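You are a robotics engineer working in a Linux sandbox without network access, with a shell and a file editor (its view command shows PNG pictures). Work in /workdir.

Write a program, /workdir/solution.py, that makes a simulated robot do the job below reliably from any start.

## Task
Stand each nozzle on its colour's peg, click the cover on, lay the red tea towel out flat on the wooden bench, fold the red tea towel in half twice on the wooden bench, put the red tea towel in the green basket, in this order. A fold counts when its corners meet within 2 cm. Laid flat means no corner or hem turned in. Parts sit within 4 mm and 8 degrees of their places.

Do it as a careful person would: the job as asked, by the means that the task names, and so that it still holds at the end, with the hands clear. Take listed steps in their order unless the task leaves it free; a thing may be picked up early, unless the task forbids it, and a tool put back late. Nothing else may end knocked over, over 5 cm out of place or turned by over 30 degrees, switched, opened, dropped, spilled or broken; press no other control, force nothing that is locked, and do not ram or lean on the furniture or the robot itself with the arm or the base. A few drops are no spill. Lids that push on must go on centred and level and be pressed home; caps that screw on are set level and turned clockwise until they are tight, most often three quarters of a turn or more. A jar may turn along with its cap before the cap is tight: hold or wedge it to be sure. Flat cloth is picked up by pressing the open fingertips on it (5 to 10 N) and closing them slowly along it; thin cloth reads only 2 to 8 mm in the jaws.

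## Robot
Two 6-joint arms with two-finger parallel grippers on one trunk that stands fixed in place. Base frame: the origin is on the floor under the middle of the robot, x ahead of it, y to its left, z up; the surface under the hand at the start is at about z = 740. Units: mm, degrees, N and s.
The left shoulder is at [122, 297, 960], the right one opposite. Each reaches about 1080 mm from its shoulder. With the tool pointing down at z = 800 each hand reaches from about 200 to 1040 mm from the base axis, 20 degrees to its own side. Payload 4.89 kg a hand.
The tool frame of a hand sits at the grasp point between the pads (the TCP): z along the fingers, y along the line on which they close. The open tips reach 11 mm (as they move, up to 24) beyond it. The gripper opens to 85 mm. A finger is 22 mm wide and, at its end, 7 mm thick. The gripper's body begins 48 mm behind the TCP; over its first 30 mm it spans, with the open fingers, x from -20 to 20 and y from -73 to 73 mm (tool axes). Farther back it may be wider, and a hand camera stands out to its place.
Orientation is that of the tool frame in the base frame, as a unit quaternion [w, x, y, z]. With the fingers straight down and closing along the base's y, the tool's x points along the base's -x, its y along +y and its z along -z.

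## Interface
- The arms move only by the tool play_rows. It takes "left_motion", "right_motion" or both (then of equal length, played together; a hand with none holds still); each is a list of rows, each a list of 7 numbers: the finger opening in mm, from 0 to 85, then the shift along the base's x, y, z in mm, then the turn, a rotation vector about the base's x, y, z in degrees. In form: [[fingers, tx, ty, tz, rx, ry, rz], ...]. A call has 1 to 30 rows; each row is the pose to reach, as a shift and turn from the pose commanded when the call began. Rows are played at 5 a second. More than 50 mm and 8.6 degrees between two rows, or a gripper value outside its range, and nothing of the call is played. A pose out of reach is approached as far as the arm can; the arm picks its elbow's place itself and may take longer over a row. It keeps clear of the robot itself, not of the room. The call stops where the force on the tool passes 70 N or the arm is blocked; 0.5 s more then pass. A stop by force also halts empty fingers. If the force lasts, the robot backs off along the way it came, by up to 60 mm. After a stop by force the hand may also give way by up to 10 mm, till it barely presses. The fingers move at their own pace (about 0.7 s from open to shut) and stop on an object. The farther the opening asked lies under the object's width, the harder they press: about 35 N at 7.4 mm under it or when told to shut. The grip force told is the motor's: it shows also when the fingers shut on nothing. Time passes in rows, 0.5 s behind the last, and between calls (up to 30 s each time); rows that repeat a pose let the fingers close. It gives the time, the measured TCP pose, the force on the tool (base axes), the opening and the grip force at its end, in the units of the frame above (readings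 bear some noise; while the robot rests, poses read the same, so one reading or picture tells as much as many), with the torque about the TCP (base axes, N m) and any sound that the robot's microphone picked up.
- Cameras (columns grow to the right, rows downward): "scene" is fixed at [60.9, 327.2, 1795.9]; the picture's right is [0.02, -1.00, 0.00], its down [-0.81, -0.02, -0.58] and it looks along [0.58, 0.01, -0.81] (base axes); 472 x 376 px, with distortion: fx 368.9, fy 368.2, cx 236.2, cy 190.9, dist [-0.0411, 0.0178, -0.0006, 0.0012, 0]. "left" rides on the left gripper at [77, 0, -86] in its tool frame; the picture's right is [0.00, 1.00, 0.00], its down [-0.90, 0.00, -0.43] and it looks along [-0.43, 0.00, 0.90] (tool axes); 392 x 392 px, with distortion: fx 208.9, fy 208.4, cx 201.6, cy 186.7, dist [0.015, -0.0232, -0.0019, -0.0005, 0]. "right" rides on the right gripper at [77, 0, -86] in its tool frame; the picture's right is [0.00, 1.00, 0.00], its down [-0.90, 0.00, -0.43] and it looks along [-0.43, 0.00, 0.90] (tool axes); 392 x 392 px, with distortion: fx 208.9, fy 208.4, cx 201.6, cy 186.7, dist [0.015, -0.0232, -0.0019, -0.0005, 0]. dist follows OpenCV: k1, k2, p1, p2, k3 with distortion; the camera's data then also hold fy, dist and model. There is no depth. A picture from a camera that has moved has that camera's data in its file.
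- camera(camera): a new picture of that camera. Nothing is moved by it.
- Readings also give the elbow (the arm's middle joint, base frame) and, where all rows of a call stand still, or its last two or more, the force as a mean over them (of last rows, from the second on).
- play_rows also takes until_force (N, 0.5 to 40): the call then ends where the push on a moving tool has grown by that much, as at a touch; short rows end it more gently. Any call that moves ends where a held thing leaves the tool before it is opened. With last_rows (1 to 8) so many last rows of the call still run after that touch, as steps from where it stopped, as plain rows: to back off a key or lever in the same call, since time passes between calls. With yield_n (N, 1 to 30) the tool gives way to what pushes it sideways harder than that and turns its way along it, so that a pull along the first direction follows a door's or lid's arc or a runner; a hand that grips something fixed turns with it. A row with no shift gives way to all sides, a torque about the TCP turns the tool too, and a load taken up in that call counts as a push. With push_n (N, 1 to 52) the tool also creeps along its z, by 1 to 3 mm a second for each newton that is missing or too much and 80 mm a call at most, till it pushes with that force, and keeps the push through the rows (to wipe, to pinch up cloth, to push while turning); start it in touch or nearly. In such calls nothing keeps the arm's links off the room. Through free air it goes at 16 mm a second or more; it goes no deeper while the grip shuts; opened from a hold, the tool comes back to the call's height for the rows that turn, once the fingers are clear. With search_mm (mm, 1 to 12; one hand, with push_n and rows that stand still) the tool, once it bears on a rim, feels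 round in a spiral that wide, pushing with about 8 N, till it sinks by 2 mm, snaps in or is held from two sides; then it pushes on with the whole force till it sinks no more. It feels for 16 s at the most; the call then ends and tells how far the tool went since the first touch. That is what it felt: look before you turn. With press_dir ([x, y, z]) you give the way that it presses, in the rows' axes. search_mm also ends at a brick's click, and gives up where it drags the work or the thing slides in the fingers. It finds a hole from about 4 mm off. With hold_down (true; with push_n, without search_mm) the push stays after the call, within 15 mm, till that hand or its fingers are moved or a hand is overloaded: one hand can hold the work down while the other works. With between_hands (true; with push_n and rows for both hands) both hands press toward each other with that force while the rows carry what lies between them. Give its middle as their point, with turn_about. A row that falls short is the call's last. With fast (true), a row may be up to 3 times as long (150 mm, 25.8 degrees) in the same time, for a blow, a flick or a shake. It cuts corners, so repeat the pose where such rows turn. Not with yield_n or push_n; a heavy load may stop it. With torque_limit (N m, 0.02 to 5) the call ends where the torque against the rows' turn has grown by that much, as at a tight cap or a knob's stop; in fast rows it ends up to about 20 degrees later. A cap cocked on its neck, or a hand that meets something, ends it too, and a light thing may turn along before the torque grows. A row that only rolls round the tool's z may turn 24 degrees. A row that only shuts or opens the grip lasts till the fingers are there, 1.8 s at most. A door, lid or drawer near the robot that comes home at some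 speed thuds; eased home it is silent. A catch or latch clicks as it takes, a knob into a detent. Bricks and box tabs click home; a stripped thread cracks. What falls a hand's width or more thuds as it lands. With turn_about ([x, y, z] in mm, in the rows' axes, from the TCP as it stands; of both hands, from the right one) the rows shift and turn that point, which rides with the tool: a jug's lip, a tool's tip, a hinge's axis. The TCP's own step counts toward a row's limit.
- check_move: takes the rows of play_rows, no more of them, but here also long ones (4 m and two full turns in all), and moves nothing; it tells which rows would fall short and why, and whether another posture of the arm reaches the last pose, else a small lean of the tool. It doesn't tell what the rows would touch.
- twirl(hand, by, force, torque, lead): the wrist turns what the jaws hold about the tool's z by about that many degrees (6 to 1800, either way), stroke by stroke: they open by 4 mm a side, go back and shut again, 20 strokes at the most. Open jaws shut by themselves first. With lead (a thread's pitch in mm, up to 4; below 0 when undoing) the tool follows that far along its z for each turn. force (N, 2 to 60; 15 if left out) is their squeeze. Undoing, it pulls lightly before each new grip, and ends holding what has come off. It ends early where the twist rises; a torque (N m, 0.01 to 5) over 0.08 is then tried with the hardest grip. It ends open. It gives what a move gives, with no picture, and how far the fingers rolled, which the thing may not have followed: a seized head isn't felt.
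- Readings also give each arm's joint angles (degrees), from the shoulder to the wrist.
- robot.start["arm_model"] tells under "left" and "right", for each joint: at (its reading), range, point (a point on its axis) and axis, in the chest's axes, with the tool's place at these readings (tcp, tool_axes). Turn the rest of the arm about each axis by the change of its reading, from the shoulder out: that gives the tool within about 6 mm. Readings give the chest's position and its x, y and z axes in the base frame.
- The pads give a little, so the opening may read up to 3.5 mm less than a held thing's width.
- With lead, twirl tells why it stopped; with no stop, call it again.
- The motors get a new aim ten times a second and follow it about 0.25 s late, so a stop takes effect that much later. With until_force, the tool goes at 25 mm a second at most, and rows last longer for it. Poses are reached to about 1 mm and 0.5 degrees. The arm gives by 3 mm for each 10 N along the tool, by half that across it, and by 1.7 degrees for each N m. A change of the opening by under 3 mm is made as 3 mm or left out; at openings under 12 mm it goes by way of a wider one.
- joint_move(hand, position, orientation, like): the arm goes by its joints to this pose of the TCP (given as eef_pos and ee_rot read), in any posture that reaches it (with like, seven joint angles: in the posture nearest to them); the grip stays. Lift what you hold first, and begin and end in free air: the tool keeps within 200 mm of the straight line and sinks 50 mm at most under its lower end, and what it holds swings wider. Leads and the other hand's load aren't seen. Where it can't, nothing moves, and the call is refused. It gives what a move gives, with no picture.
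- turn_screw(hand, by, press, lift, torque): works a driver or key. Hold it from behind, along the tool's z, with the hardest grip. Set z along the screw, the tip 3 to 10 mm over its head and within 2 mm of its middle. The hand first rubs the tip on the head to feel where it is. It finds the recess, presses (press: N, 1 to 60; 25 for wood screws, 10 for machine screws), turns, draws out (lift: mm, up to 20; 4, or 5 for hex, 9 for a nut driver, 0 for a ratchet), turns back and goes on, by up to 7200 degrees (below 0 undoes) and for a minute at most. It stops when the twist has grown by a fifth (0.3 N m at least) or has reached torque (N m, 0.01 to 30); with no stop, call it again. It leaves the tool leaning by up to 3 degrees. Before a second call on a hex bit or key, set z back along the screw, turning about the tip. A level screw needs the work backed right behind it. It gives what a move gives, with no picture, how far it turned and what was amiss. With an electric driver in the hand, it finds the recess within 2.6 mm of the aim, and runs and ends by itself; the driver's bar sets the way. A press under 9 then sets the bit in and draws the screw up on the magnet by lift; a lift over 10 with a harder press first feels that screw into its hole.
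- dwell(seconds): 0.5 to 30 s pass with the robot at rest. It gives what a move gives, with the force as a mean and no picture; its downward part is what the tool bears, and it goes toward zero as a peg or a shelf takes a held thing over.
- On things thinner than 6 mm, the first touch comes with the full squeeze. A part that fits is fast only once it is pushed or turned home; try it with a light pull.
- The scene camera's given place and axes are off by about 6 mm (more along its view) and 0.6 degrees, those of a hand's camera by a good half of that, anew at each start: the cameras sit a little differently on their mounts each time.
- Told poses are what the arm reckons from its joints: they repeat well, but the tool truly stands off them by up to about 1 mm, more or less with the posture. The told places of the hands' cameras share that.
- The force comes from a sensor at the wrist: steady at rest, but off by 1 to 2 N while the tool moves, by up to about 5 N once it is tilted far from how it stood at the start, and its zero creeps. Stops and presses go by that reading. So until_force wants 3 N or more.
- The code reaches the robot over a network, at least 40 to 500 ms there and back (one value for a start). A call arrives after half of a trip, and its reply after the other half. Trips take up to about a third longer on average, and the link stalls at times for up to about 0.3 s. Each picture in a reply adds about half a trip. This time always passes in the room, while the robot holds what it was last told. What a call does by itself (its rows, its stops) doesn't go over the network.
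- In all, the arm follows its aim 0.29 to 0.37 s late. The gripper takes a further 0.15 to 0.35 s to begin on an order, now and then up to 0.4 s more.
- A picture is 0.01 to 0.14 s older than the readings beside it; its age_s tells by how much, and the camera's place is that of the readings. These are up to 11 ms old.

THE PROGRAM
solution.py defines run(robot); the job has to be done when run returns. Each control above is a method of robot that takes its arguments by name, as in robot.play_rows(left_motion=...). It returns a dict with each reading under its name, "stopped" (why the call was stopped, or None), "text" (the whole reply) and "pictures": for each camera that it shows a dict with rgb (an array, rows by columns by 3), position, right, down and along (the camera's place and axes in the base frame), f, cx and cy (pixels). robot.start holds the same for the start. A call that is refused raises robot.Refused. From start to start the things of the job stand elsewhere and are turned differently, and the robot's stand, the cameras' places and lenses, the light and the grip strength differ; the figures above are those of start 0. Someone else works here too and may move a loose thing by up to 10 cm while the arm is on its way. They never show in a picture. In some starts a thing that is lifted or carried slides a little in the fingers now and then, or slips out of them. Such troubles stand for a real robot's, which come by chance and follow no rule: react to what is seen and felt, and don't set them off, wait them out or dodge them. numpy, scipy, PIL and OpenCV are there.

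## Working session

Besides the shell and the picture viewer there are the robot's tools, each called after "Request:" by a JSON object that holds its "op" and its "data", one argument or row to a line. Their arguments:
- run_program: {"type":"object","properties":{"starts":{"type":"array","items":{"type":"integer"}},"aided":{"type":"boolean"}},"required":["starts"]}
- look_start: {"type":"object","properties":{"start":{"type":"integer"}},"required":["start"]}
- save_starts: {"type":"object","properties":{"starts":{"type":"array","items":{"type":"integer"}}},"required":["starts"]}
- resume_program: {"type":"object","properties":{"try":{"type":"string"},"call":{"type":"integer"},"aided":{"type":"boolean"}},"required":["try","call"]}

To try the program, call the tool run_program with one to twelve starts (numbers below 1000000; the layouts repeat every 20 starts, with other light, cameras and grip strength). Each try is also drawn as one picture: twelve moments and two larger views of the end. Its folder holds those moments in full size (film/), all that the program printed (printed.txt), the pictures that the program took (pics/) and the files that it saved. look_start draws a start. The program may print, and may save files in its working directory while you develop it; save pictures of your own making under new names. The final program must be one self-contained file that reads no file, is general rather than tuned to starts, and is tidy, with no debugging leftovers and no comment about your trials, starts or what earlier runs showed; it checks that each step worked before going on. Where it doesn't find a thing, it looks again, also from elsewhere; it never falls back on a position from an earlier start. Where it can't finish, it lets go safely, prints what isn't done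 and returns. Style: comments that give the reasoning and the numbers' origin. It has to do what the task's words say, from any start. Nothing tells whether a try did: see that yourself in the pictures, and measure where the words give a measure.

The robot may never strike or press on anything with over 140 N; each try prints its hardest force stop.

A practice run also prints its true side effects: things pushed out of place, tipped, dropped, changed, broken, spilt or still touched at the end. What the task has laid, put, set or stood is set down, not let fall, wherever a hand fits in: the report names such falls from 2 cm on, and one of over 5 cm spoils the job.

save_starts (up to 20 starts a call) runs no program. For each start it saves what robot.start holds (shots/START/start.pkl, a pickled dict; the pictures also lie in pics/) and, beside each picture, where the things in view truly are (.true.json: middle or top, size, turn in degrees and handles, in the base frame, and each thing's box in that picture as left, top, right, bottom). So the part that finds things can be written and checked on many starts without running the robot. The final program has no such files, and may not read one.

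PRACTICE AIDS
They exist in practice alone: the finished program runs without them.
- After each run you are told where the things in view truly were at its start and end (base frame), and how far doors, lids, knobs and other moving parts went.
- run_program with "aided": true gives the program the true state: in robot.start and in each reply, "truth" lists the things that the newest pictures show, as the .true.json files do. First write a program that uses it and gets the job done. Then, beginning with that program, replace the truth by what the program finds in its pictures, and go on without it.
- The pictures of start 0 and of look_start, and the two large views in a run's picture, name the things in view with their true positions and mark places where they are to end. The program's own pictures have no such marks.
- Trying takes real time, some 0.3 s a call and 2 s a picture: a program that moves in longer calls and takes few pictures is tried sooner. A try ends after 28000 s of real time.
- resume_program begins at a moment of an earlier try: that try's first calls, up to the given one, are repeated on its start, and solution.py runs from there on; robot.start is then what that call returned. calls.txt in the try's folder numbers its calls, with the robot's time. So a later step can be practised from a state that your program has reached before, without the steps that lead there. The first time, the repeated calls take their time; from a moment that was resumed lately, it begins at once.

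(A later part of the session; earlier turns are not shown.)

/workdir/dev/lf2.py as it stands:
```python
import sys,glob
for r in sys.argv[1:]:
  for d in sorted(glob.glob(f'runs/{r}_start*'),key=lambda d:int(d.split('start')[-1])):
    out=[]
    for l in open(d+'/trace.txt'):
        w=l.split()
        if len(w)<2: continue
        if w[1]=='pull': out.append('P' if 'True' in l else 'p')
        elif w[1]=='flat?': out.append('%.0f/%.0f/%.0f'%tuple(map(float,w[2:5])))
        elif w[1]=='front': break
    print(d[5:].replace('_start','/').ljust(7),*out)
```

Request:
{"op": "run_program", "data": {
  "starts": [89,90,91,92,93,94,95,96,97,98,99,101],
  "aided": true
}}

```text
start 89: the program ran to its end; ended at 580 s after 287 calls; force stops 0; side effects: none; picture: runs/116_start89/film.png
truly, at the start (base frame, mm): red piping nozzle middle [477.0, 197.0, 766.0], turned -135.0 degrees; orange piping nozzle middle [368.0, 222.0, 766.0], turned -135.0 degrees; yellow piping nozzle middle [544.0, 130.0, 766.0], turned -135.0 degrees; green piping nozzle middle [410.0, 264.0, 766.0], turned -135.0 degrees; blue piping nozzle middle [502.0, 88.0, 766.0], turned -135.0 degrees; purple piping nozzle middle [435.0, 155.0, 766.0], turned -135.0 degrees; case cover middle [504.0, 334.0, 784.0], turned -135.0 degrees; red tea towel middle [741.0, 460.0, 759.0], its own corners [[838.0, 461.0, 741.0], [822.0, 387.0, 741.0], [622.0, 502.0, 741.0], [749.0, 606.0, 741.0]], 26% lying open; wooden bench top [890.0, 327.0, 740.0], turned -135.0 degrees; towel basket top [987.0, 697.0, 744.0], turned -111.0 degrees; nozzle leaflet middle [840.0, -81.0, 873.0], turned -138.0 degrees; nozzle tray middle [511.0, 231.0, 746.0], turned -135.0 degrees; nozzle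 case middle [614.0, 224.0, 765.0], turned -135.0 degrees
truly, at the end (base frame, mm): red piping nozzle middle [589.0, 193.0, 782.0], turned 112.0 degrees; orange piping nozzle middle [627.0, 184.0, 782.0], turned -143.0 degrees; yellow piping nozzle middle [653.0, 212.0, 782.0], turned -91.0 degrees; green piping nozzle middle [644.0, 249.0, 782.0], turned 148.0 degrees; blue piping nozzle middle [606.0, 259.0, 782.0], turned -98.0 degrees; purple piping nozzle middle [578.0, 231.0, 782.0], turned -94.0 degrees; case cover middle [616.0, 222.0, 793.0], turned -103.0 degrees; red tea towel middle [969.0, 693.0, 752.0], its own corners [[854.0, 652.0, 745.0], [858.0, 645.0, 745.0], [848.0, 655.0, 748.0], [856.0, 655.0, 754.0]], 25% lying open; wooden bench top [890.0, 327.0, 740.0], turned -135.0 degrees; towel basket top [987.0, 697.0, 744.0], turned -111.0 degrees
Done.

start 90: the program ran to its end; ended at 577 s after 291 calls; force stops 0; side effects: none; picture: runs/116_start90/film.png
truly, at the start (base frame, mm): red piping nozzle middle [477.0, 197.0, 766.0], turned -135.0 degrees; orange piping nozzle middle [368.0, 222.0, 766.0], turned -135.0 degrees; yellow piping nozzle middle [544.0, 130.0, 766.0], turned -135.0 degrees; green piping nozzle middle [410.0, 264.0, 766.0], turned -135.0 degrees; blue piping nozzle middle [502.0, 88.0, 766.0], turned -135.0 degrees; purple piping nozzle middle [435.0, 155.0, 766.0], turned -135.0 degrees; case cover middle [504.0, 334.0, 784.0], turned -135.0 degrees; red tea towel middle [741.0, 460.0, 759.0], its own corners [[838.0, 461.0, 741.0], [822.0, 387.0, 741.0], [622.0, 502.0, 741.0], [749.0, 606.0, 741.0]], 26% lying open; wooden bench top [890.0, 327.0, 740.0], turned -135.0 degrees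; towel basket top [1013.0, 692.0, 744.0], turned -152.0 degrees; nozzle leaflet middle [800.0, -91.0, 873.0], turned -127.0 degrees; nozzle tray middle [511.0, 231.0, 746.0], turned -135.0 degrees; nozzle case middle [614.0, 224.0, 765.0], turned -135.0 degrees
truly, at the end (base frame, mm): red piping nozzle middle [589.0, 202.0, 782.0], turned 114.0 degrees; orange piping nozzle middle [626.0, 191.0, 782.0], turned -144.0 degrees; yellow piping nozzle middle [654.0, 218.0, 782.0], turned -74.0 degrees; green piping nozzle middle [644.0, 256.0, 782.0], turned 149.0 degrees; blue piping nozzle middle [608.0, 267.0, 782.0], turned -98.0 degrees; purple piping nozzle middle [579.0, 240.0, 782.0], turned -37.0 degrees; case cover middle [616.0, 228.0, 793.0], turned -103.0 degrees; red tea towel middle [987.0, 692.0, 751.0], its own corners [[874.0, 743.0, 747.0], [878.0, 739.0, 748.0], [875.0, 747.0, 749.0], [876.0, 738.0, 755.0]], 25% lying open; wooden bench top [890.0, 327.0, 740.0], turned -135.0 degrees; towel basket top [1006.0, 686.0, 744.0], turned -152.0 degrees
truly, parts that move: door lever turns from 0 (shut) to 40 (open) degrees: -0 at the start, -0 to -0 on the way, -0 at the end
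Done.

start 91: the program ran to its end; ended at 516 s after 255 calls; force stops 0; side effects: none; picture: runs/116_start91/film.png
truly, at the start (base frame, mm): red piping nozzle middle [583.0, 233.0, 766.0], turned -135.0 degrees; orange piping nozzle middle [474.0, 257.0, 766.0], turned -135.0 degrees; yellow piping nozzle middle [651.0, 165.0, 766.0], turned -135.0 degrees; green piping nozzle middle [516.0, 300.0, 766.0], turned -135.0 degrees; blue piping nozzle middle [608.0, 123.0, 766.0], turned -135.0 degrees; purple piping nozzle middle [541.0, 190.0, 766.0], turned -135.0 degrees; case cover middle [610.0, 370.0, 784.0], turned -135.0 degrees; red tea towel middle [846.0, 495.0, 759.0], its own corners [[944.0, 497.0, 741.0], [928.0, 422.0, 741.0], [731.0, 543.0, 741.0], [847.0, 643.0, 741.0]], 26% lying open; wooden bench top [996.0, 362.0, 740.0], turned -135.0 degrees; towel basket top [1039.0, 665.0, 744.0], turned -111.0 degrees; nozzle tray middle [617.0, 267.0, 746.0], turned -135.0 degrees; nozzle case middle [721.0, 260.0, 765.0], turned -135.0 degrees
truly, at the end (base frame, mm): red piping nozzle middle [696.0, 235.0, 782.0], turned 108.0 degrees; orange piping nozzle middle [734.0, 225.0, 782.0], turned -141.0 degrees; yellow piping nozzle middle [760.0, 253.0, 782.0], turned -82.0 degrees; green piping nozzle middle [750.0, 289.0, 782.0], turned 150.0 degrees; blue piping nozzle middle [714.0, 300.0, 782.0], turned -103.0 degrees; purple piping nozzle middle [685.0, 273.0, 782.0], turned -48.0 degrees; case cover middle [723.0, 262.0, 793.0], turned -101.0 degrees; red tea towel middle [1050.0, 667.0, 759.0], its own corners [[911.0, 635.0, 749.0], [1001.0, 698.0, 745.0], [1046.0, 676.0, 745.0], [923.0, 643.0, 753.0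]], 22% lying open; wooden bench top [996.0, 362.0, 740.0], turned -135.0 degrees; towel basket top [1044.0, 670.0, 744.0], turned -111.0 degrees; green basket middle [1044.0, 670.0, 760.0], turned -111.0 degrees
Done.

start 92: the program ran to its end; ended at 511 s after 277 calls; force stops 0; side effects: none; picture: runs/116_start92/film.png
truly, at the start (base frame, mm): red piping nozzle middle [477.0, 197.0, 766.0], turned -135.0 degrees; orange piping nozzle middle [368.0, 222.0, 766.0], turned -135.0 degrees; yellow piping nozzle middle [544.0, 130.0, 766.0], turned -135.0 degrees; green piping nozzle middle [410.0, 264.0, 766.0], turned -135.0 degrees; blue piping nozzle middle [502.0, 88.0, 766.0], turned -135.0 degrees; purple piping nozzle middle [435.0, 155.0, 766.0], turned -135.0 degrees; case cover middle [504.0, 334.0, 784.0], turned -135.0 degrees; red tea towel middle [741.0, 460.0, 759.0], its own corners [[838.0, 461.0, 741.0], [822.0, 387.0, 741.0], [622.0, 502.0, 741.0], [749.0, 606.0, 741.0]], 26% lying open; wooden bench top [890.0, 327.0, 740.0], turned -135.0 degrees; towel basket top [997.0, 671.0, 744.0], turned -123.0 degrees; nozzle leaflet middle [838.0, -126.0, 873.0], turned -134.0 degrees; nozzle tray middle [511.0, 231.0, 746.0], turned -135.0 degrees; nozzle case middle [614.0, 224.0, 765.0], turned -135.0 degrees
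truly, at the end (base frame, mm): red piping nozzle middle [588.0, 196.0, 782.0], turned 119.0 degrees; orange piping nozzle middle [627.0, 187.0, 782.0], turned -143.0 degrees; yellow piping nozzle middle [653.0, 215.0, 782.0], turned -92.0 degrees; green piping nozzle middle [643.0, 251.0, 782.0], turned 150.0 degrees; blue piping nozzle middle [606.0, 261.0, 782.0], turned -97.0 degrees; purple piping nozzle middle [578.0, 234.0, 782.0], turned -40.0 degrees; case cover middle [616.0, 224.0, 793.0], turned -102.0 degrees; red tea towel middle [977.0, 672.0, 752.0], its own corners [[855.0, 652.0, 747.0], [860.0, 651.0, 748.0], [856.0, 664.0, 748.0], [861.0, 655.0, 755.0]], 25% lying open; wooden bench top [890.0, 327.0, 740.0], turned -135.0 degrees; towel basket top [997.0, 671.0, 744.0], turned -123.0 degrees; green basket middle [997.0, 671.0, 760.0], turned -123.0 degrees
Done.

start 93: the program ran to its end; ended at 567 s after 271 calls; force stops 0; side effects: none; picture: runs/116_start93/film.png
truly, at the start (base frame, mm): red piping nozzle middle [513.0, 303.0, 766.0], turned -135.0 degrees; orange piping nozzle middle [403.0, 328.0, 766.0], turned -135.0 degrees; yellow piping nozzle middle [580.0, 236.0, 766.0], turned -135.0 degrees; green piping nozzle middle [445.0, 371.0, 766.0], turned -135.0 degrees; blue piping nozzle middle [537.0, 194.0, 766.0], turned -135.0 degrees; purple piping nozzle middle [470.0, 261.0, 766.0], turned -135.0 degrees; case cover middle [540.0, 441.0, 784.0], turned -135.0 degrees; red tea towel middle [777.0, 566.0, 759.0], its own corners [[874.0, 567.0, 741.0], [857.0, 493.0, 741.0], [657.0, 608.0, 741.0], [785.0, 712.0, 741.0]], 26% lying open; wooden bench top [925.0, 433.0, 740.0], turned -135.0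 degrees; towel basket top [1006.0, 792.0, 744.0], turned -139.0 degrees; nozzle tray middle [547.0, 337.0, 746.0], turned -135.0 degrees; nozzle case middle [650.0, 330.0, 765.0], turned -135.0 degrees; nozzle leaflet middle [853.0, 34.0, 873.0], turned -138.0 degrees
truly, at the end (base frame, mm): red piping nozzle middle [625.0, 300.0, 782.0], turned 112.0 degrees; orange piping nozzle middle [662.0, 290.0, 782.0], turned -145.0 degrees; yellow piping nozzle middle [689.0, 319.0, 782.0], turned -93.0 degrees; green piping nozzle middle [680.0, 355.0, 782.0], turned 149.0 degrees; blue piping nozzle middle [643.0, 365.0, 782.0], turned -109.0 degrees; purple piping nozzle middle [615.0, 339.0, 782.0], turned -56.0 degrees; case cover middle [652.0, 328.0, 793.0], turned -105.0 degrees; red tea towel middle [964.0, 780.0, 752.0], its own corners [[844.0, 802.0, 745.0], [846.0, 798.0, 746.0], [840.0, 802.0, 750.0], [845.0, 796.0, 757.0]], 24% lying open; wooden bench top [925.0, 433.0, 740.0], turned -135.0 degrees; towel basket top [989.0, 775.0, 744.0], turned -139.0 degrees; green basket middle [989.0, 775.0, 760.0], turned -139.0 degrees
Done.

start 94: the program ran to its end; ended at 528 s after 286 calls; force stops 0; side effects: none; picture: runs/116_start94/film.png
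truly, at the start (base frame, mm): red piping nozzle middle [477.0, 197.0, 766.0], turned -135.0 degrees; orange piping nozzle middle [368.0, 222.0, 766.0], turned -135.0 degrees; yellow piping nozzle middle [544.0, 130.0, 766.0], turned -135.0 degrees; green piping nozzle middle [410.0, 264.0, 766.0], turned -135.0 degrees; blue piping nozzle middle [502.0, 88.0, 766.0], turned -135.0 degrees; purple piping nozzle middle [435.0, 155.0, 766.0], turned -135.0 degrees; case cover middle [504.0, 334.0, 784.0], turned -135.0 degrees; red tea towel middle [741.0, 460.0, 759.0], its own corners [[838.0, 461.0, 741.0], [822.0, 387.0, 741.0], [622.0, 502.0, 741.0], [749.0, 606.0, 741.0]], 26% lying open; wooden bench top [890.0, 327.0, 740.0], turned -135.0 degrees; towel basket top [963.0, 647.0, 744.0], turned -159.0 degrees; nozzle leaflet middle [855.0, -52.0, 873.0], turned -141.0 degrees; nozzle case middle [614.0, 224.0, 765.0], turned -135.0 degrees; nozzle tray middle [511.0, 231.0, 746.0], turned -135.0 degrees
truly, at the end (base frame, mm): red piping nozzle middle [588.0, 201.0, 782.0], turned 112.0 degrees; orange piping nozzle middle [627.0, 191.0, 782.0], turned -135.0 degrees; yellow piping nozzle middle [653.0, 218.0, 782.0], turned -92.0 degrees; green piping nozzle middle [644.0, 255.0, 782.0], turned 149.0 degrees; blue piping nozzle middle [607.0, 266.0, 782.0], turned -98.0 degrees; purple piping nozzle middle [579.0, 239.0, 782.0], turned -36.0 degrees; case cover middle [616.0, 228.0, 793.0], turned -103.0 degrees; red tea towel middle [951.0, 662.0, 752.0], its own corners [[842.0, 719.0, 745.0], [844.0, 712.0, 746.0], [841.0, 721.0, 750.0], [843.0, 715.0, 758.0]], 24% lying open; wooden bench top [890.0, 327.0, 740.0], turned -135.0 degrees; towel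 basket top [967.0, 651.0, 744.0], turned -158.0 degrees; green basket middle [967.0, 651.0, 760.0], turned -158.0 degrees
Done.

start 95: the program ran to its end; ended at 650 s after 295 calls; force stops 0; side effects: none; picture: runs/116_start95/film.png
truly, at the start (base frame, mm): red piping nozzle middle [477.0, 197.0, 766.0], turned -135.0 degrees; orange piping nozzle middle [368.0, 222.0, 766.0], turned -135.0 degrees; yellow piping nozzle middle [544.0, 130.0, 766.0], turned -135.0 degrees; green piping nozzle middle [410.0, 264.0, 766.0], turned -135.0 degrees; blue piping nozzle middle [502.0, 88.0, 766.0], turned -135.0 degrees; purple piping nozzle middle [435.0, 155.0, 766.0], turned -135.0 degrees; case cover middle [504.0, 334.0, 784.0], turned -135.0 degrees; red tea towel middle [741.0, 460.0, 759.0], its own corners [[838.0, 461.0, 741.0], [822.0, 387.0, 741.0], [622.0, 502.0, 741.0], [749.0, 606.0, 741.0]], 26% lying open; wooden bench top [890.0, 327.0, 740.0], turned -135.0 degrees; towel basket top [959.0, 657.0, 744.0], turned -140.0 degrees; nozzle leaflet middle [835.0, -117.0, 873.0], turned -133.0 degrees; nozzle case middle [614.0, 224.0, 765.0], turned -135.0 degrees; nozzle tray middle [511.0, 231.0, 746.0], turned -135.0 degrees
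truly, at the end (base frame, mm): red piping nozzle middle [591.0, 194.0, 782.0], turned 131.0 degrees; orange piping nozzle middle [629.0, 185.0, 782.0], turned -140.0 degrees; yellow piping nozzle middle [655.0, 213.0, 782.0], turned -97.0 degrees; green piping nozzle middle [645.0, 249.0, 782.0], turned 150.0 degrees; blue piping nozzle middle [608.0, 259.0, 782.0], turned -97.0 degrees; purple piping nozzle middle [581.0, 232.0, 782.0], turned -40.0 degrees; case cover middle [617.0, 222.0, 793.0], turned -103.0 degrees; red tea towel middle [942.0, 663.0, 751.0], its own corners [[818.0, 684.0, 745.0], [822.0, 679.0, 746.0], [822.0, 689.0, 748.0], [823.0, 679.0, 754.0]], 26% lying open; wooden bench top [890.0, 327.0, 740.0], turned -135.0 degrees; towel basket top [959.0, 657.0, 744.0], turned -140.0 degrees; green basket middle [959.0, 657.0, 760.0], turned -140.0 degrees
Done.

start 96: the program ran to its end; ended at 572 s after 256 calls; force stops 0; side effects: none; picture: runs/116_start96/film.png
truly, at the start (base frame, mm): red piping nozzle middle [548.0, 268.0, 766.0], turned -135.0 degrees; orange piping nozzle middle [438.0, 293.0, 766.0], turned -135.0 degrees; yellow piping nozzle middle [615.0, 201.0, 766.0], turned -135.0 degrees; green piping nozzle middle [481.0, 335.0, 766.0], turned -135.0 degrees; blue piping nozzle middle [573.0, 158.0, 766.0], turned -135.0 degrees; purple piping nozzle middle [506.0, 226.0, 766.0], turned -135.0 degrees; case cover middle [575.0, 405.0, 784.0], turned -135.0 degrees; red tea towel middle [812.0, 530.0, 759.0], its own corners [[909.0, 532.0, 741.0], [893.0, 458.0, 741.0], [693.0, 573.0, 741.0], [820.0, 677.0, 741.0]], 26% lying open; wooden bench top [960.0, 397.0, 740.0], turned -135.0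 degrees; towel basket top [1008.0, 721.0, 744.0], turned -119.0 degrees; nozzle tray middle [582.0, 302.0, 746.0], turned -135.0 degrees; nozzle case middle [685.0, 295.0, 765.0], turned -135.0 degrees; nozzle leaflet middle [919.0, 23.0, 873.0], turned -136.0 degrees
truly, at the end (base frame, mm): red piping nozzle middle [659.0, 266.0, 782.0], turned 118.0 degrees; orange piping nozzle middle [697.0, 255.0, 782.0], turned -137.0 degrees; yellow piping nozzle middle [724.0, 283.0, 782.0], turned -97.0 degrees; green piping nozzle middle [715.0, 320.0, 782.0], turned 151.0 degrees; blue piping nozzle middle [678.0, 331.0, 782.0], turned -106.0 degrees; purple piping nozzle middle [650.0, 305.0, 782.0], turned -53.0 degrees; case cover middle [687.0, 294.0, 793.0], turned -103.0 degrees; red tea towel middle [998.0, 720.0, 750.0], its own corners [[871.0, 699.0, 745.0], [881.0, 692.0, 746.0], [899.0, 698.0, 748.0], [880.0, 702.0, 758.0]], 26% lying open; wooden bench top [960.0, 397.0, 740.0], turned -135.0 degrees; towel basket top [1014.0, 724.0, 744.0], turned -119.0 degrees; green basket middle [1014.0, 724.0, 760.0], turned -119.0 degrees
Done.

start 97: the program ran to its end; ended at 508 s after 279 calls; force stops 0; side effects: none; picture: runs/116_start97/film.png
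truly, at the start (base frame, mm): red piping nozzle middle [477.0, 197.0, 766.0], turned -135.0 degrees; orange piping nozzle middle [368.0, 222.0, 766.0], turned -135.0 degrees; yellow piping nozzle middle [544.0, 130.0, 766.0], turned -135.0 degrees; green piping nozzle middle [410.0, 264.0, 766.0], turned -135.0 degrees; blue piping nozzle middle [502.0, 88.0, 766.0], turned -135.0 degrees; purple piping nozzle middle [435.0, 155.0, 766.0], turned -135.0 degrees; case cover middle [504.0, 334.0, 784.0], turned -135.0 degrees; red tea towel middle [741.0, 460.0, 759.0], its own corners [[838.0, 461.0, 741.0], [822.0, 387.0, 741.0], [622.0, 502.0, 741.0], [749.0, 606.0, 741.0]], 26% lying open; wooden bench top [890.0, 327.0, 740.0], turned -135.0 degrees; towel basket top [955.0, 699.0, 744.0], turned -133.0 degrees; nozzle leaflet middle [824.0, -100.0, 873.0], turned -134.0 degrees; nozzle case middle [614.0, 224.0, 765.0], turned -135.0 degrees; nozzle tray middle [511.0, 231.0, 746.0], turned -135.0 degrees
truly, at the end (base frame, mm): red piping nozzle middle [590.0, 198.0, 782.0], turned 108.0 degrees; orange piping nozzle middle [629.0, 187.0, 782.0], turned -137.0 degrees; yellow piping nozzle middle [655.0, 215.0, 782.0], turned -91.0 degrees; green piping nozzle middle [644.0, 253.0, 782.0], turned 166.0 degrees; blue piping nozzle middle [608.0, 262.0, 782.0], turned -97.0 degrees; purple piping nozzle middle [580.0, 233.0, 782.0], turned -36.0 degrees; case cover middle [618.0, 224.0, 793.0], turned -104.0 degrees; red tea towel middle [937.0, 702.0, 748.0], its own corners [[808.0, 714.0, 745.0], [811.0, 710.0, 746.0], [813.0, 714.0, 750.0], [821.0, 707.0, 760.0]], 26% lying open; wooden bench top [890.0, 327.0, 740.0], turned -135.0 degrees; towel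 basket top [955.0, 699.0, 744.0], turned -133.0 degrees; green basket middle [955.0, 699.0, 760.0], turned -133.0 degrees
Done.

start 98: the program ran to its end; ended at 531 s after 283 calls; force stops 0; side effects: none; picture: runs/116_start98/film.png
truly, at the start (base frame, mm): red piping nozzle middle [477.0, 197.0, 766.0], turned -135.0 degrees; orange piping nozzle middle [368.0, 222.0, 766.0], turned -135.0 degrees; yellow piping nozzle middle [544.0, 130.0, 766.0], turned -135.0 degrees; green piping nozzle middle [410.0, 264.0, 766.0], turned -135.0 degrees; blue piping nozzle middle [502.0, 88.0, 766.0], turned -135.0 degrees; purple piping nozzle middle [435.0, 155.0, 766.0], turned -135.0 degrees; case cover middle [504.0, 334.0, 784.0], turned -135.0 degrees; red tea towel middle [741.0, 460.0, 759.0], its own corners [[838.0, 461.0, 741.0], [822.0, 387.0, 741.0], [622.0, 502.0, 741.0], [749.0, 606.0, 741.0]], 26% lying open; wooden bench top [890.0, 327.0, 740.0], turned -135.0 degrees; towel basket top [974.0, 676.0, 744.0], turned -159.0 degrees; nozzle tray middle [511.0, 231.0, 746.0], turned -135.0 degrees; nozzle case middle [614.0, 224.0, 765.0], turned -135.0 degrees; nozzle leaflet middle [891.0, -49.0, 873.0], turned -139.0 degrees
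truly, at the end (base frame, mm): red piping nozzle middle [590.0, 197.0, 782.0], turned 113.0 degrees; orange piping nozzle middle [628.0, 187.0, 782.0], turned -142.0 degrees; yellow piping nozzle middle [655.0, 215.0, 782.0], turned -97.0 degrees; green piping nozzle middle [645.0, 251.0, 782.0], turned 150.0 degrees; blue piping nozzle middle [608.0, 262.0, 782.0], turned -97.0 degrees; purple piping nozzle middle [580.0, 235.0, 782.0], turned -36.0 degrees; case cover middle [617.0, 224.0, 793.0], turned -104.0 degrees; red tea towel middle [972.0, 698.0, 750.0], its own corners [[863.0, 754.0, 745.0], [863.0, 751.0, 746.0], [861.0, 757.0, 749.0], [865.0, 752.0, 755.0]], 26% lying open; wooden bench top [890.0, 327.0, 740.0], turned -135.0 degrees; towel basket top [987.0, 687.0, 744.0], turned -159.0 degrees
truly, parts that move: door lever turns from 0 (shut) to 40 (open) degrees: -0 at the start, -0 to -0 on the way, -0 at the end
Done.

start 99: the program ran to its end; ended at 592 s after 304 calls; force stops 0; side effects: none; picture: runs/116_start99/film.png
truly, at the start (base frame, mm): red piping nozzle middle [548.0, 127.0, 766.0], turned -135.0 degrees; orange piping nozzle middle [438.0, 151.0, 766.0], turned -135.0 degrees; yellow piping nozzle middle [615.0, 59.0, 766.0], turned -135.0 degrees; green piping nozzle middle [481.0, 194.0, 766.0], turned -135.0 degrees; blue piping nozzle middle [573.0, 17.0, 766.0], turned -135.0 degrees; purple piping nozzle middle [506.0, 84.0, 766.0], turned -135.0 degrees; case cover middle [575.0, 264.0, 784.0], turned -135.0 degrees; red tea towel middle [812.0, 389.0, 759.0], its own corners [[909.0, 390.0, 741.0], [893.0, 317.0, 741.0], [693.0, 431.0, 741.0], [820.0, 535.0, 741.0]], 26% lying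 open; wooden bench top [960.0, 256.0, 740.0], turned -135.0 degrees; towel basket top [970.0, 573.0, 744.0], turned -129.0 degrees; nozzle tray middle [582.0, 161.0, 746.0], turned -135.0 degrees; nozzle case middle [685.0, 153.0, 765.0], turned -135.0 degrees; nozzle leaflet middle [905.0, -156.0, 873.0], turned -140.0 degrees
truly, at the end (base frame, mm): red piping nozzle middle [660.0, 119.0, 782.0], turned -68.0 degrees; orange piping nozzle middle [698.0, 109.0, 782.0], turned -99.0 degrees; yellow piping nozzle middle [724.0, 137.0, 782.0], turned -97.0 degrees; green piping nozzle middle [715.0, 175.0, 782.0], turned 150.0 degrees; blue piping nozzle middle [676.0, 184.0, 782.0], turned -99.0 degrees; purple piping nozzle middle [650.0, 157.0, 782.0], turned -38.0 degrees; case cover middle [687.0, 147.0, 793.0], turned -100.0 degrees; red tea towel middle [955.0, 576.0, 753.0], its own corners [[829.0, 581.0, 748.0], [835.0, 574.0, 748.0], [834.0, 589.0, 751.0], [837.0, 577.0, 756.0]], 23% lying open; wooden bench top [960.0, 256.0, 740.0], turned -135.0 degrees; towel basket top [974.0, 576.0, 744.0], turned -130.0 degrees; green basket middle [974.0, 576.0, 760.0], turned -130.0 degrees
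Done.

start 101: the program ran to its end; ended at 543 s after 269 calls; force stops 0; side effects: none; picture: runs/116_start101/film.png
truly, at the start (base frame, mm): red piping nozzle middle [548.0, 127.0, 766.0], turned -135.0 degrees; orange piping nozzle middle [438.0, 151.0, 766.0], turned -135.0 degrees; yellow piping nozzle middle [615.0, 59.0, 766.0], turned -135.0 degrees; green piping nozzle middle [481.0, 194.0, 766.0], turned -135.0 degrees; blue piping nozzle middle [573.0, 17.0, 766.0], turned -135.0 degrees; purple piping nozzle middle [506.0, 84.0, 766.0], turned -135.0 degrees; case cover middle [575.0, 264.0, 784.0], turned -135.0 degrees; red tea towel middle [812.0, 389.0, 759.0], its own corners [[909.0, 390.0, 741.0], [893.0, 317.0, 741.0], [693.0, 431.0, 741.0], [820.0, 535.0, 741.0]], 26% lying open; wooden bench top [960.0, 256.0, 740.0], turned -135.0 degrees; towel basket top [1059.0, 611.0, 744.0], turned -147.0 degrees; nozzle case middle [685.0, 153.0, 765.0], turned -135.0 degrees; nozzle tray middle [582.0, 161.0, 746.0], turned -135.0 degrees; nozzle leaflet middle [932.0, -121.0, 873.0], turned -129.0 degrees
truly, at the end (base frame, mm): red piping nozzle middle [664.0, 123.0, 782.0], turned -67.0 degrees; orange piping nozzle middle [701.0, 112.0, 782.0], turned -144.0 degrees; yellow piping nozzle middle [728.0, 139.0, 782.0], turned -93.0 degrees; green piping nozzle middle [718.0, 177.0, 782.0], turned 158.0 degrees; blue piping nozzle middle [681.0, 187.0, 782.0], turned -99.0 degrees; purple piping nozzle middle [653.0, 160.0, 782.0], turned -38.0 degrees; case cover middle [690.0, 150.0, 793.0], turned -100.0 degrees; red tea towel middle [1023.0, 600.0, 751.0], its own corners [[902.0, 627.0, 747.0], [905.0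, 628.0, 748.0], [908.0, 634.0, 748.0], [908.0, 628.0, 757.0]], 25% lying open; wooden bench top [960.0, 256.0, 740.0], turned -135.0 degrees; towel basket top [1038.0, 591.0, 744.0], turned -147.0 degrees; green basket middle [1038.0, 591.0, 760.0], turned -147.0 degrees
Done.
```

```bash
cd /workdir; python3 dev/tab3.py 116; python3 dev/lf2.py 116; grep -H "CRASH\|SHORT\|FAILED" runs/116_*/trace.txt | cut -c1-260; cat runs/116_*/printed.txt | sort | uniq -c
```

```text
116/89 far(16,-15) mir(18) c2(-11,-3) err(15,-3) d(1,2,23) >(6,2,17) h-23 grip(-7)(0,6,14)2.40 e(-9,6) w144 p(223,152) 14/14 14/14 14/14
116/90 far(12,-10) mir(16) c2(-6,4) err(4,-2) d(-6,7,14) >(1,7,19) h-20 grip(-5)(-1,9,13)2.20 e(0,4) w137 p(223,152) 12/12 9/11 9/11
116/91 far(13,-8) mir(17) c2(-7,-3) err(6,-11) d(-4,0,21) >(2,-2,17) h-25 grip(-6)(-9,5,26)3.20 e(82,-9) w138 p(227,148) 108/108 139/139 141/141
116/92 far(15,-14) mir(17) c2(-10,-2) err(1,-1) d(-12,6,23) >(-3,7,20) h-22 grip(-7)(-6,9,15)2.40 e(1,6) w138 p(222,151) 12/14 14/14 14/14
116/93 far(13,-11) mir(15) c2(-10,-1) err(7,-2) d(-2,5,19) >(3,4,20) h-22 grip(-4)(0,5,18)2.40 e(-2,6) w140 p(223,152) 11/14 8/13 8/13
116/94 far(12,-14) mir(17) c2(-8,-1) err(5,-2) d(-4,3,22) >(3,2,21) h-22 grip(-5)(0,6,11)2.30 e(-1,2) w139 p(224,152) 14/14 10/13 9/14
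116/95 far(13,-13) mir(17) c2(-9,-2) err(2,-2) d(-8,5,21) >(-3,3,22) h-21 grip(-5)(-7,9,15)2.30 e(-2,6) w139 p(224,152) 11/15 9/11 10/12
116/96 far(15,-14) mir(17) c2(-9,-3) err(4,-5) d(-7,2,24) >(-3,0,18) h-22 grip(-7)(-18,6,25)2.40 e(-3,7) w140 p(221,149) 18/26 27/27 28/28
116/97 far(11,-14) mir(18) c2(-12,-2) err(4,-1) d(-5,6,22) >(3,5,22) h-26 grip(-9)(1,8,13)2.40 e(-4,3) w144 p(225,152) 7/18 15/21 15/21
116/98 far(13,-10) mir(14) c2(-12,-3) err(10,-4) d(0,3,21) >(7,1,21) h-28 >(6,2,19) h-23 grip(-1)(3,5,10)2.40 e(-2,2) w141 p(223,152) 9/13 7/11 6/10
116/99 far(14,-12) mir(18) c2(-7,4) err(2,-1) d(-10,7,15) >(-8,8,13) h-19 grip(-6)(-9,9,5)2.30 e(0,5) w136 p(222,150) 15/15 15/16 15/15
116/101 far(11,-15) mir(18) c2(-6,1) err(4,-3) d(-2,1,19) >(1,3,15) h-22 grip(-6)(0,4,11)2.50 e(0,3) w141 p(220,152) 6/15 8/12 9/12
116/89  P p P 98/21/26 100/4/3
116/90  P P 75/72/115 88/57/68 98/15/13 99/9/7 99/11/7
116/91  P P 98/12/17 100/3/4
116/92  P P 78/61/114 97/11/9 98/12/10 99/9/6
116/93  P p P 77/63/113 98/9/8 98/13/13 99/10/8 99/7/6
116/94  P P 73/68/121 89/54/64 98/12/9 99/9/6
116/95  P P 75/84/110 90/34/53 99/12/11 99/10/7 99/8/6
116/96  P P 97/14/19 100/5/5
116/97  P P 97/10/14 100/3/4
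116/98  P p P 98/10/15 99/5/4
116/99  P P 73/76/132 93/23/27 98/14/12 99/10/9 99/13/10 99/8/6
116/101 P P 96/18/21 100/5/5
     12 Done.
```

```bash
cd /workdir; wc -l src/*.py; cat src/p4_fold.py
```

```text
  239 src/p0_head.py
  452 src/p1_case.py
  214 src/p2_see.py
  310 src/p3_towel.py
  214 src/p4_fold.py
  134 src/p5_basket.py
   46 src/p6_run.py
 1609 total


# ------------------------------------------------------------------------------------------------------ folding
#
# One hand cannot hold a whole hem straight, but it can hold half of one.  So the front hem is doubled first; hung from
# there the towel falls into its first fold, and the same hold then carries that end over for the second.

HOLD = 49.0       # a doubled hem is held this far from its corners: farther and they splay, nearer and the crease flops
STRIP, PACK = np.array([WIDTH / 2, LENGTH]), np.array([WIDTH / 2, LENGTH / 2])


def fold_path(start, goal, top, end):
    """Spots, heights and shares of the way for carrying an edge over: up a quarter ellipse and straight down.

    A rounder descent would peel up too much cloth, and the slack would spring forward when it is let go.
    """
    shares = np.linspace(0, 1, 13)[1:]
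    ahead = np.where(shares < 0.5, (1 - np.cos(np.pi * shares)) / 2, shares)
    heights = np.where(shares < 0.5, top * np.sin(np.pi * shares), np.interp(shares, [0.5, 1], [top, end]))
    return list(zip(start + np.outer(ahead, goal - start), heights, shares))


def hanging_tilt(size, hold=HOLD):
    """Cloth held off its middle hangs with its centre under the fingers, turned by this angle."""
    return heading([size[1] / 2 - OVERHANG, size[0] / 2 - hold])


def front_corners(towel):
    """The flat towel's front corners, told from its sides and rear hem, since they sag where they overhang."""
    sides = [towel.side(sign, 40, 160) for sign in (-1, 1)]
    fronts = towel.corners[:1:-1, 1] - (LENGTH + 1) * towel.lengthwise[1]
    return np.array([foot + inward * front / inward[1] for (foot, inward), front in zip(sides, fronts)])


def far_corner_out(bench, towel):
    """Slide the towel until its far front corner stands out over the edge.  Returns it as it then lies.

    The near corner stays near the edge, since turning the other one over will swing the hem outward there.
    """
    for _ in range(7):
        front, rear = front_corners(towel), towel.corners[2:]
        slant, lag = 10 - (front[0, 1] - front[1, 1]), front[1, 1] + 17
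        trace("front", front.ravel())
        if abs(slant) > 5:
            shift = np.array([slant, max(6, 4 - lag)])
            bench.draw_side(rear, rear + shift + np.outer([-1, 1], [0, slant / 2]))
        elif lag < -2.5:
            bench.draw_side(rear, rear + [0, 8 - lag])
        elif lag > 2.5:
            bench.draw_side(front, front - [0, lag + 2])
        else:
            break
        towel = bench.towel()
    return towel


def corner_seen(bench, view, sign, along):
    """The near (-1) or far (1) front corner, within 70 mm of `along`, in a view from the front.

    Seen 60 degrees from above, an overhanging hem seems to stand out as far as it would if it did not droop.
    """
    within = (abs(bench.zone.to_local(bench.zone.grid) - [along, -10]) < [70, 60]).all(axis=2)
    outline = Towel(Plan(view, bench.zone, within=within), least=0.003).outline
    outline = outline[outline[:, 1] < 14]
    if len(outline) < 30:
        raise Failed("the towel's hem was not found")
    tip = outline[np.argmax(outline @ [sign, -1.5])]
    offsets = (outline - tip) * [-sign, 1]
    side = outline[(abs(offsets[:, 0]) < 7) & (abs(offsets[:, 1] - 9) < 5), 0]
    hem = outline[(abs(offsets[:, 0] - 13) < 8) & (abs(offsets[:, 1]) < 8), 1]
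    return np.array([np.median(side) if len(side) else tip[0], np.median(hem) if len(hem) else tip[1]])


def slacken(bench, towel):
    """Push the far rear corner forward into a pleat, or the far side would drag the whole towel along when it is turned."""
    spot = towel.corners[2] - 22
    bench.slide(spot, spot - [15, 120], direction(90), gap=0)


def turn_corner_over(bench, towel):
    """Take the far front corner and turn it over, like a page, onto the near one.  Returns whether it lies there."""
    arm, tips, front = bench.arm, bench.tips, front_corners(towel)
    slacken(bench, towel)
    view = arm.look_down_on(bench.zone.to_base(front[1] - [40, 80]), BENCH + 75, bench.zone.along, 60, CLEAR + 60)
    far = corner_seen(bench, view, 1, front[1, 0] - 20)
    trace("far", far, front[1])
    far[1] = (far[1] + 2 * front[1, 1]) / 3
    arm.go((arm.commanded + 90 * UP, None), rest=0)
    skew = bench.easy_skew(front[0, 0], 8)
    # The fingers cover the very corner, for what stands out beside them would curl back.
    start = bench.take_hem(far[0] - 9, roll=-180)
    if start is None:
        return False
    rel(bench, 'far')
    # The top hem had better end behind the lower one than ahead of it, for the edge will sweep out only that slack.
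    # Skew swings the corner inward round the fingertips.
    mirrored = (start - far) * [-1, 1] + [-3, 3.5 - 0.3 * skew]
    # The turn drags the near corner 15 to 50 mm ahead of it, so the hand stops short, looks, follows and looks again.
    held = arm.go(*[tips(spot, height, np.interp(share, [0.7, 1], [LEVEL, 45]), skew * share, roll=-180 * (1 - share))
                    for spot, height, share in fold_path(start, front[0] + mirrored + [8, 2], 105, 35)], step=25, rest=2)
    corner = corner_seen(bench, arm.look(), -1, front[0, 0] - 15)
    trace("hover", corner, corner - front[0] - 8)
    held &= arm.go(tips(corner + mirrored, 33, 45, skew), step=10, rest=2)
    corner = corner_seen(bench, arm.look(), -1, corner[0] - 20)
    goal = corner + mirrored
    held &= arm.go(tips(goal, 15, 20, skew), step=10)
    trace("turned", skew, mirrored, corner, held, arm.gap)
    snap('turned'); spread_now(bench.zone, 'held')
    # The fingers leave in line with the taut long side; straight back, they would drag the top layer round with them.
    arm.grip(14)
    arm.go(tips(goal - [15, 16], 16, 20, skew - 4), step=8, rest=0)
    bench.let_go(14)
    return held


def doubled_hem(bench, least):
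    """Slide the half-turned towel until its hem stands out by `least` to 27 mm.  Returns the hold and its direction.

    The front corners droop, so they are told from the near side and the rear hem, which still lie flat.
    """
    for count in range(5):
        towel = bench.towel()
        foot, inward = towel.side(-1, 90, 370)
        sideward = -left_of(inward)
        across, reach = (towel.outline - foot) @ sideward, (towel.outline - foot) @ inward
        rear = foot + inward * (np.median(reach[(abs(across - 40) < 25) & (reach > 300)]) - 1.5)
        hold = rear - LENGTH * inward + (across[reach < 40].min() + 1 + HOLD) * sideward
        lag = hold[1] + (least + 26) / 2
        trace("cone", rear, inward * 57.3, hold, across[reach < 40].min())
        if count == 4 or least < -hold[1] < 27:
            break
        if lag > 0:
            spot = hold + 50 * inward + 10 * sideward
            bench.slide(spot, spot - (lag + 3) * inward, sideward, gap=50)
        else:
            spot = rear - 70 * inward + 60 * sideward
            bench.slide(spot, spot + (2 - lag) * inward, sideward, gap=50)
    # The side is bowed a little, so it leans 3 degrees when the hem is square.
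    return hold, direction(heading(inward) + 3)


def hang_and_draw_in(bench, start, skew, askew, end):
    """Let the towel hang from the doubled hem, then draw it in over the edge, which sweeps both layers straight."""
    tips, lane, tilt = bench.tips, end[0], hanging_tilt(STRIP)
    # The hand stays flatter than the rising cloth, or the upper corner would be pulled back over the fingers.
    lift = [tips(start + [0, 8], 30, LEVEL, 0, skew), tips(start + [0, 33], 100, LEVEL, 0, askew)]
    lift += [tips((lane, inward), height, pitch, 0, askew)
             for inward, height, pitch in [(60, 280, 30), (40, LENGTH + 24, 55), (-50, LENGTH + 24, 90)]]
    draw = [tips((lane, inward), 40, 90, 0, askew) for inward in (-50, 20)]
    draw += [bench.steep((lane, inward), height, tilt) for inward, height in [(100, 30), (end[1] - 30, 30), (end[1], 12)]]
    held = bench.arm.go(*lift, step=25, rest=3)
    rel(bench, 'hang')
    held = held and bench.arm.go(*draw, step=20, rest=5)
    rel(bench, 'drawn')
    return held


def carry_over(bench, start, depth):
    """Carry the strip's held end in an arch onto its free end, which the camera measures from the top."""
    arm, tilt = bench.arm, hanging_tilt(STRIP)
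    goal = start - (LENGTH - 2 * depth) * direction(90 - tilt)
    rise = fold_path(start, goal, 165, 0)[:6]
    held = arm.go(*[bench.steep(spot, 12 + height, tilt) for spot, height, _ in rise], step=25, rest=2)
    strip = Towel(Plan(arm.look(), bench.zone))
    foot, inward = strip.side(-1, 45, 150)
    lying = strip.outline[strip.outline[:, 1] < 100]
    across, reach = (lying - foot) @ -left_of(inward), (lying - foot) @ inward
    width, end = np.median(across[across > 100]), np.median(reach[(abs(across - HOLD) < 25) & (reach < 80)])
    trace("free end", foot, inward * 57.3, width, end)
    # The top layers creep some 7 mm inward when they are let go, and 5 mm more when the towel is laid in the basket.
    goal = foot + inward * (end + depth - 12) - left_of(inward) * (width / 2 - 71 + HOLD)
    fall = fold_path(start, goal + 15 * inward, 177, 22)[6:] + [(goal, 17, 1)]
    held &= arm.go(*[bench.tips(spot, height, np.interp(share, [0.5, 0.95], [90, 25]), 90 - heading(inward))
                     for spot, height, share in fall], step=25, rest=2)
    trace("goal", goal); rel(bench, 'down')
    bench.let_go(12)
    return held


def fold_once_through(bench, towel):
    """Make both folds in the flat towel."""
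    for _ in range(4):
        if turn_corner_over(bench, far_corner_out(bench, bench.draw_in(towel, 0))):
            break
        towel = lay_flat(bench)
    else:
        raise Failed("the towel's corner could not be turned over")
    # If the fingers get only one layer, the hem is brought farther out.
    for least in (15, 21, 22):
        hold, inward = doubled_hem(bench, least)
        along, square = hold[0] - hold[1] * inward[0], 90 - heading(inward)
        skew = bench.easy_skew(along, square)
        start = bench.take_hem(along, skew, scoop=True)
        if start is not None:
            break
    else:
        raise Failed("the doubled hem could not be taken")
    rel(bench, 'held')
    depth = start[1] - hold[1]
    trace("hem skew", skew, square, depth)
    end = np.array([bench.zone.tray + 125, LENGTH - depth + 5])
    if not (hang_and_draw_in(bench, start, skew, skew - square, end) and carry_over(bench, end, depth)):
        raise Failed("the towel slipped out while it was being folded")


def is_folded(pack):
    """A corner that misses the others by 20 mm makes the outline about 12 mm longer or 8 mm wider."""
    trace("pack", pack.length, pack.width); spread_now(pack.zone, 'folded')
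    return abs(pack.length - 222) < 12 and abs(pack.width - 149) < 8


def fold_twice(bench, towel):
    fold_once_through(bench, towel)
    return is_folded(bench.towel())
```

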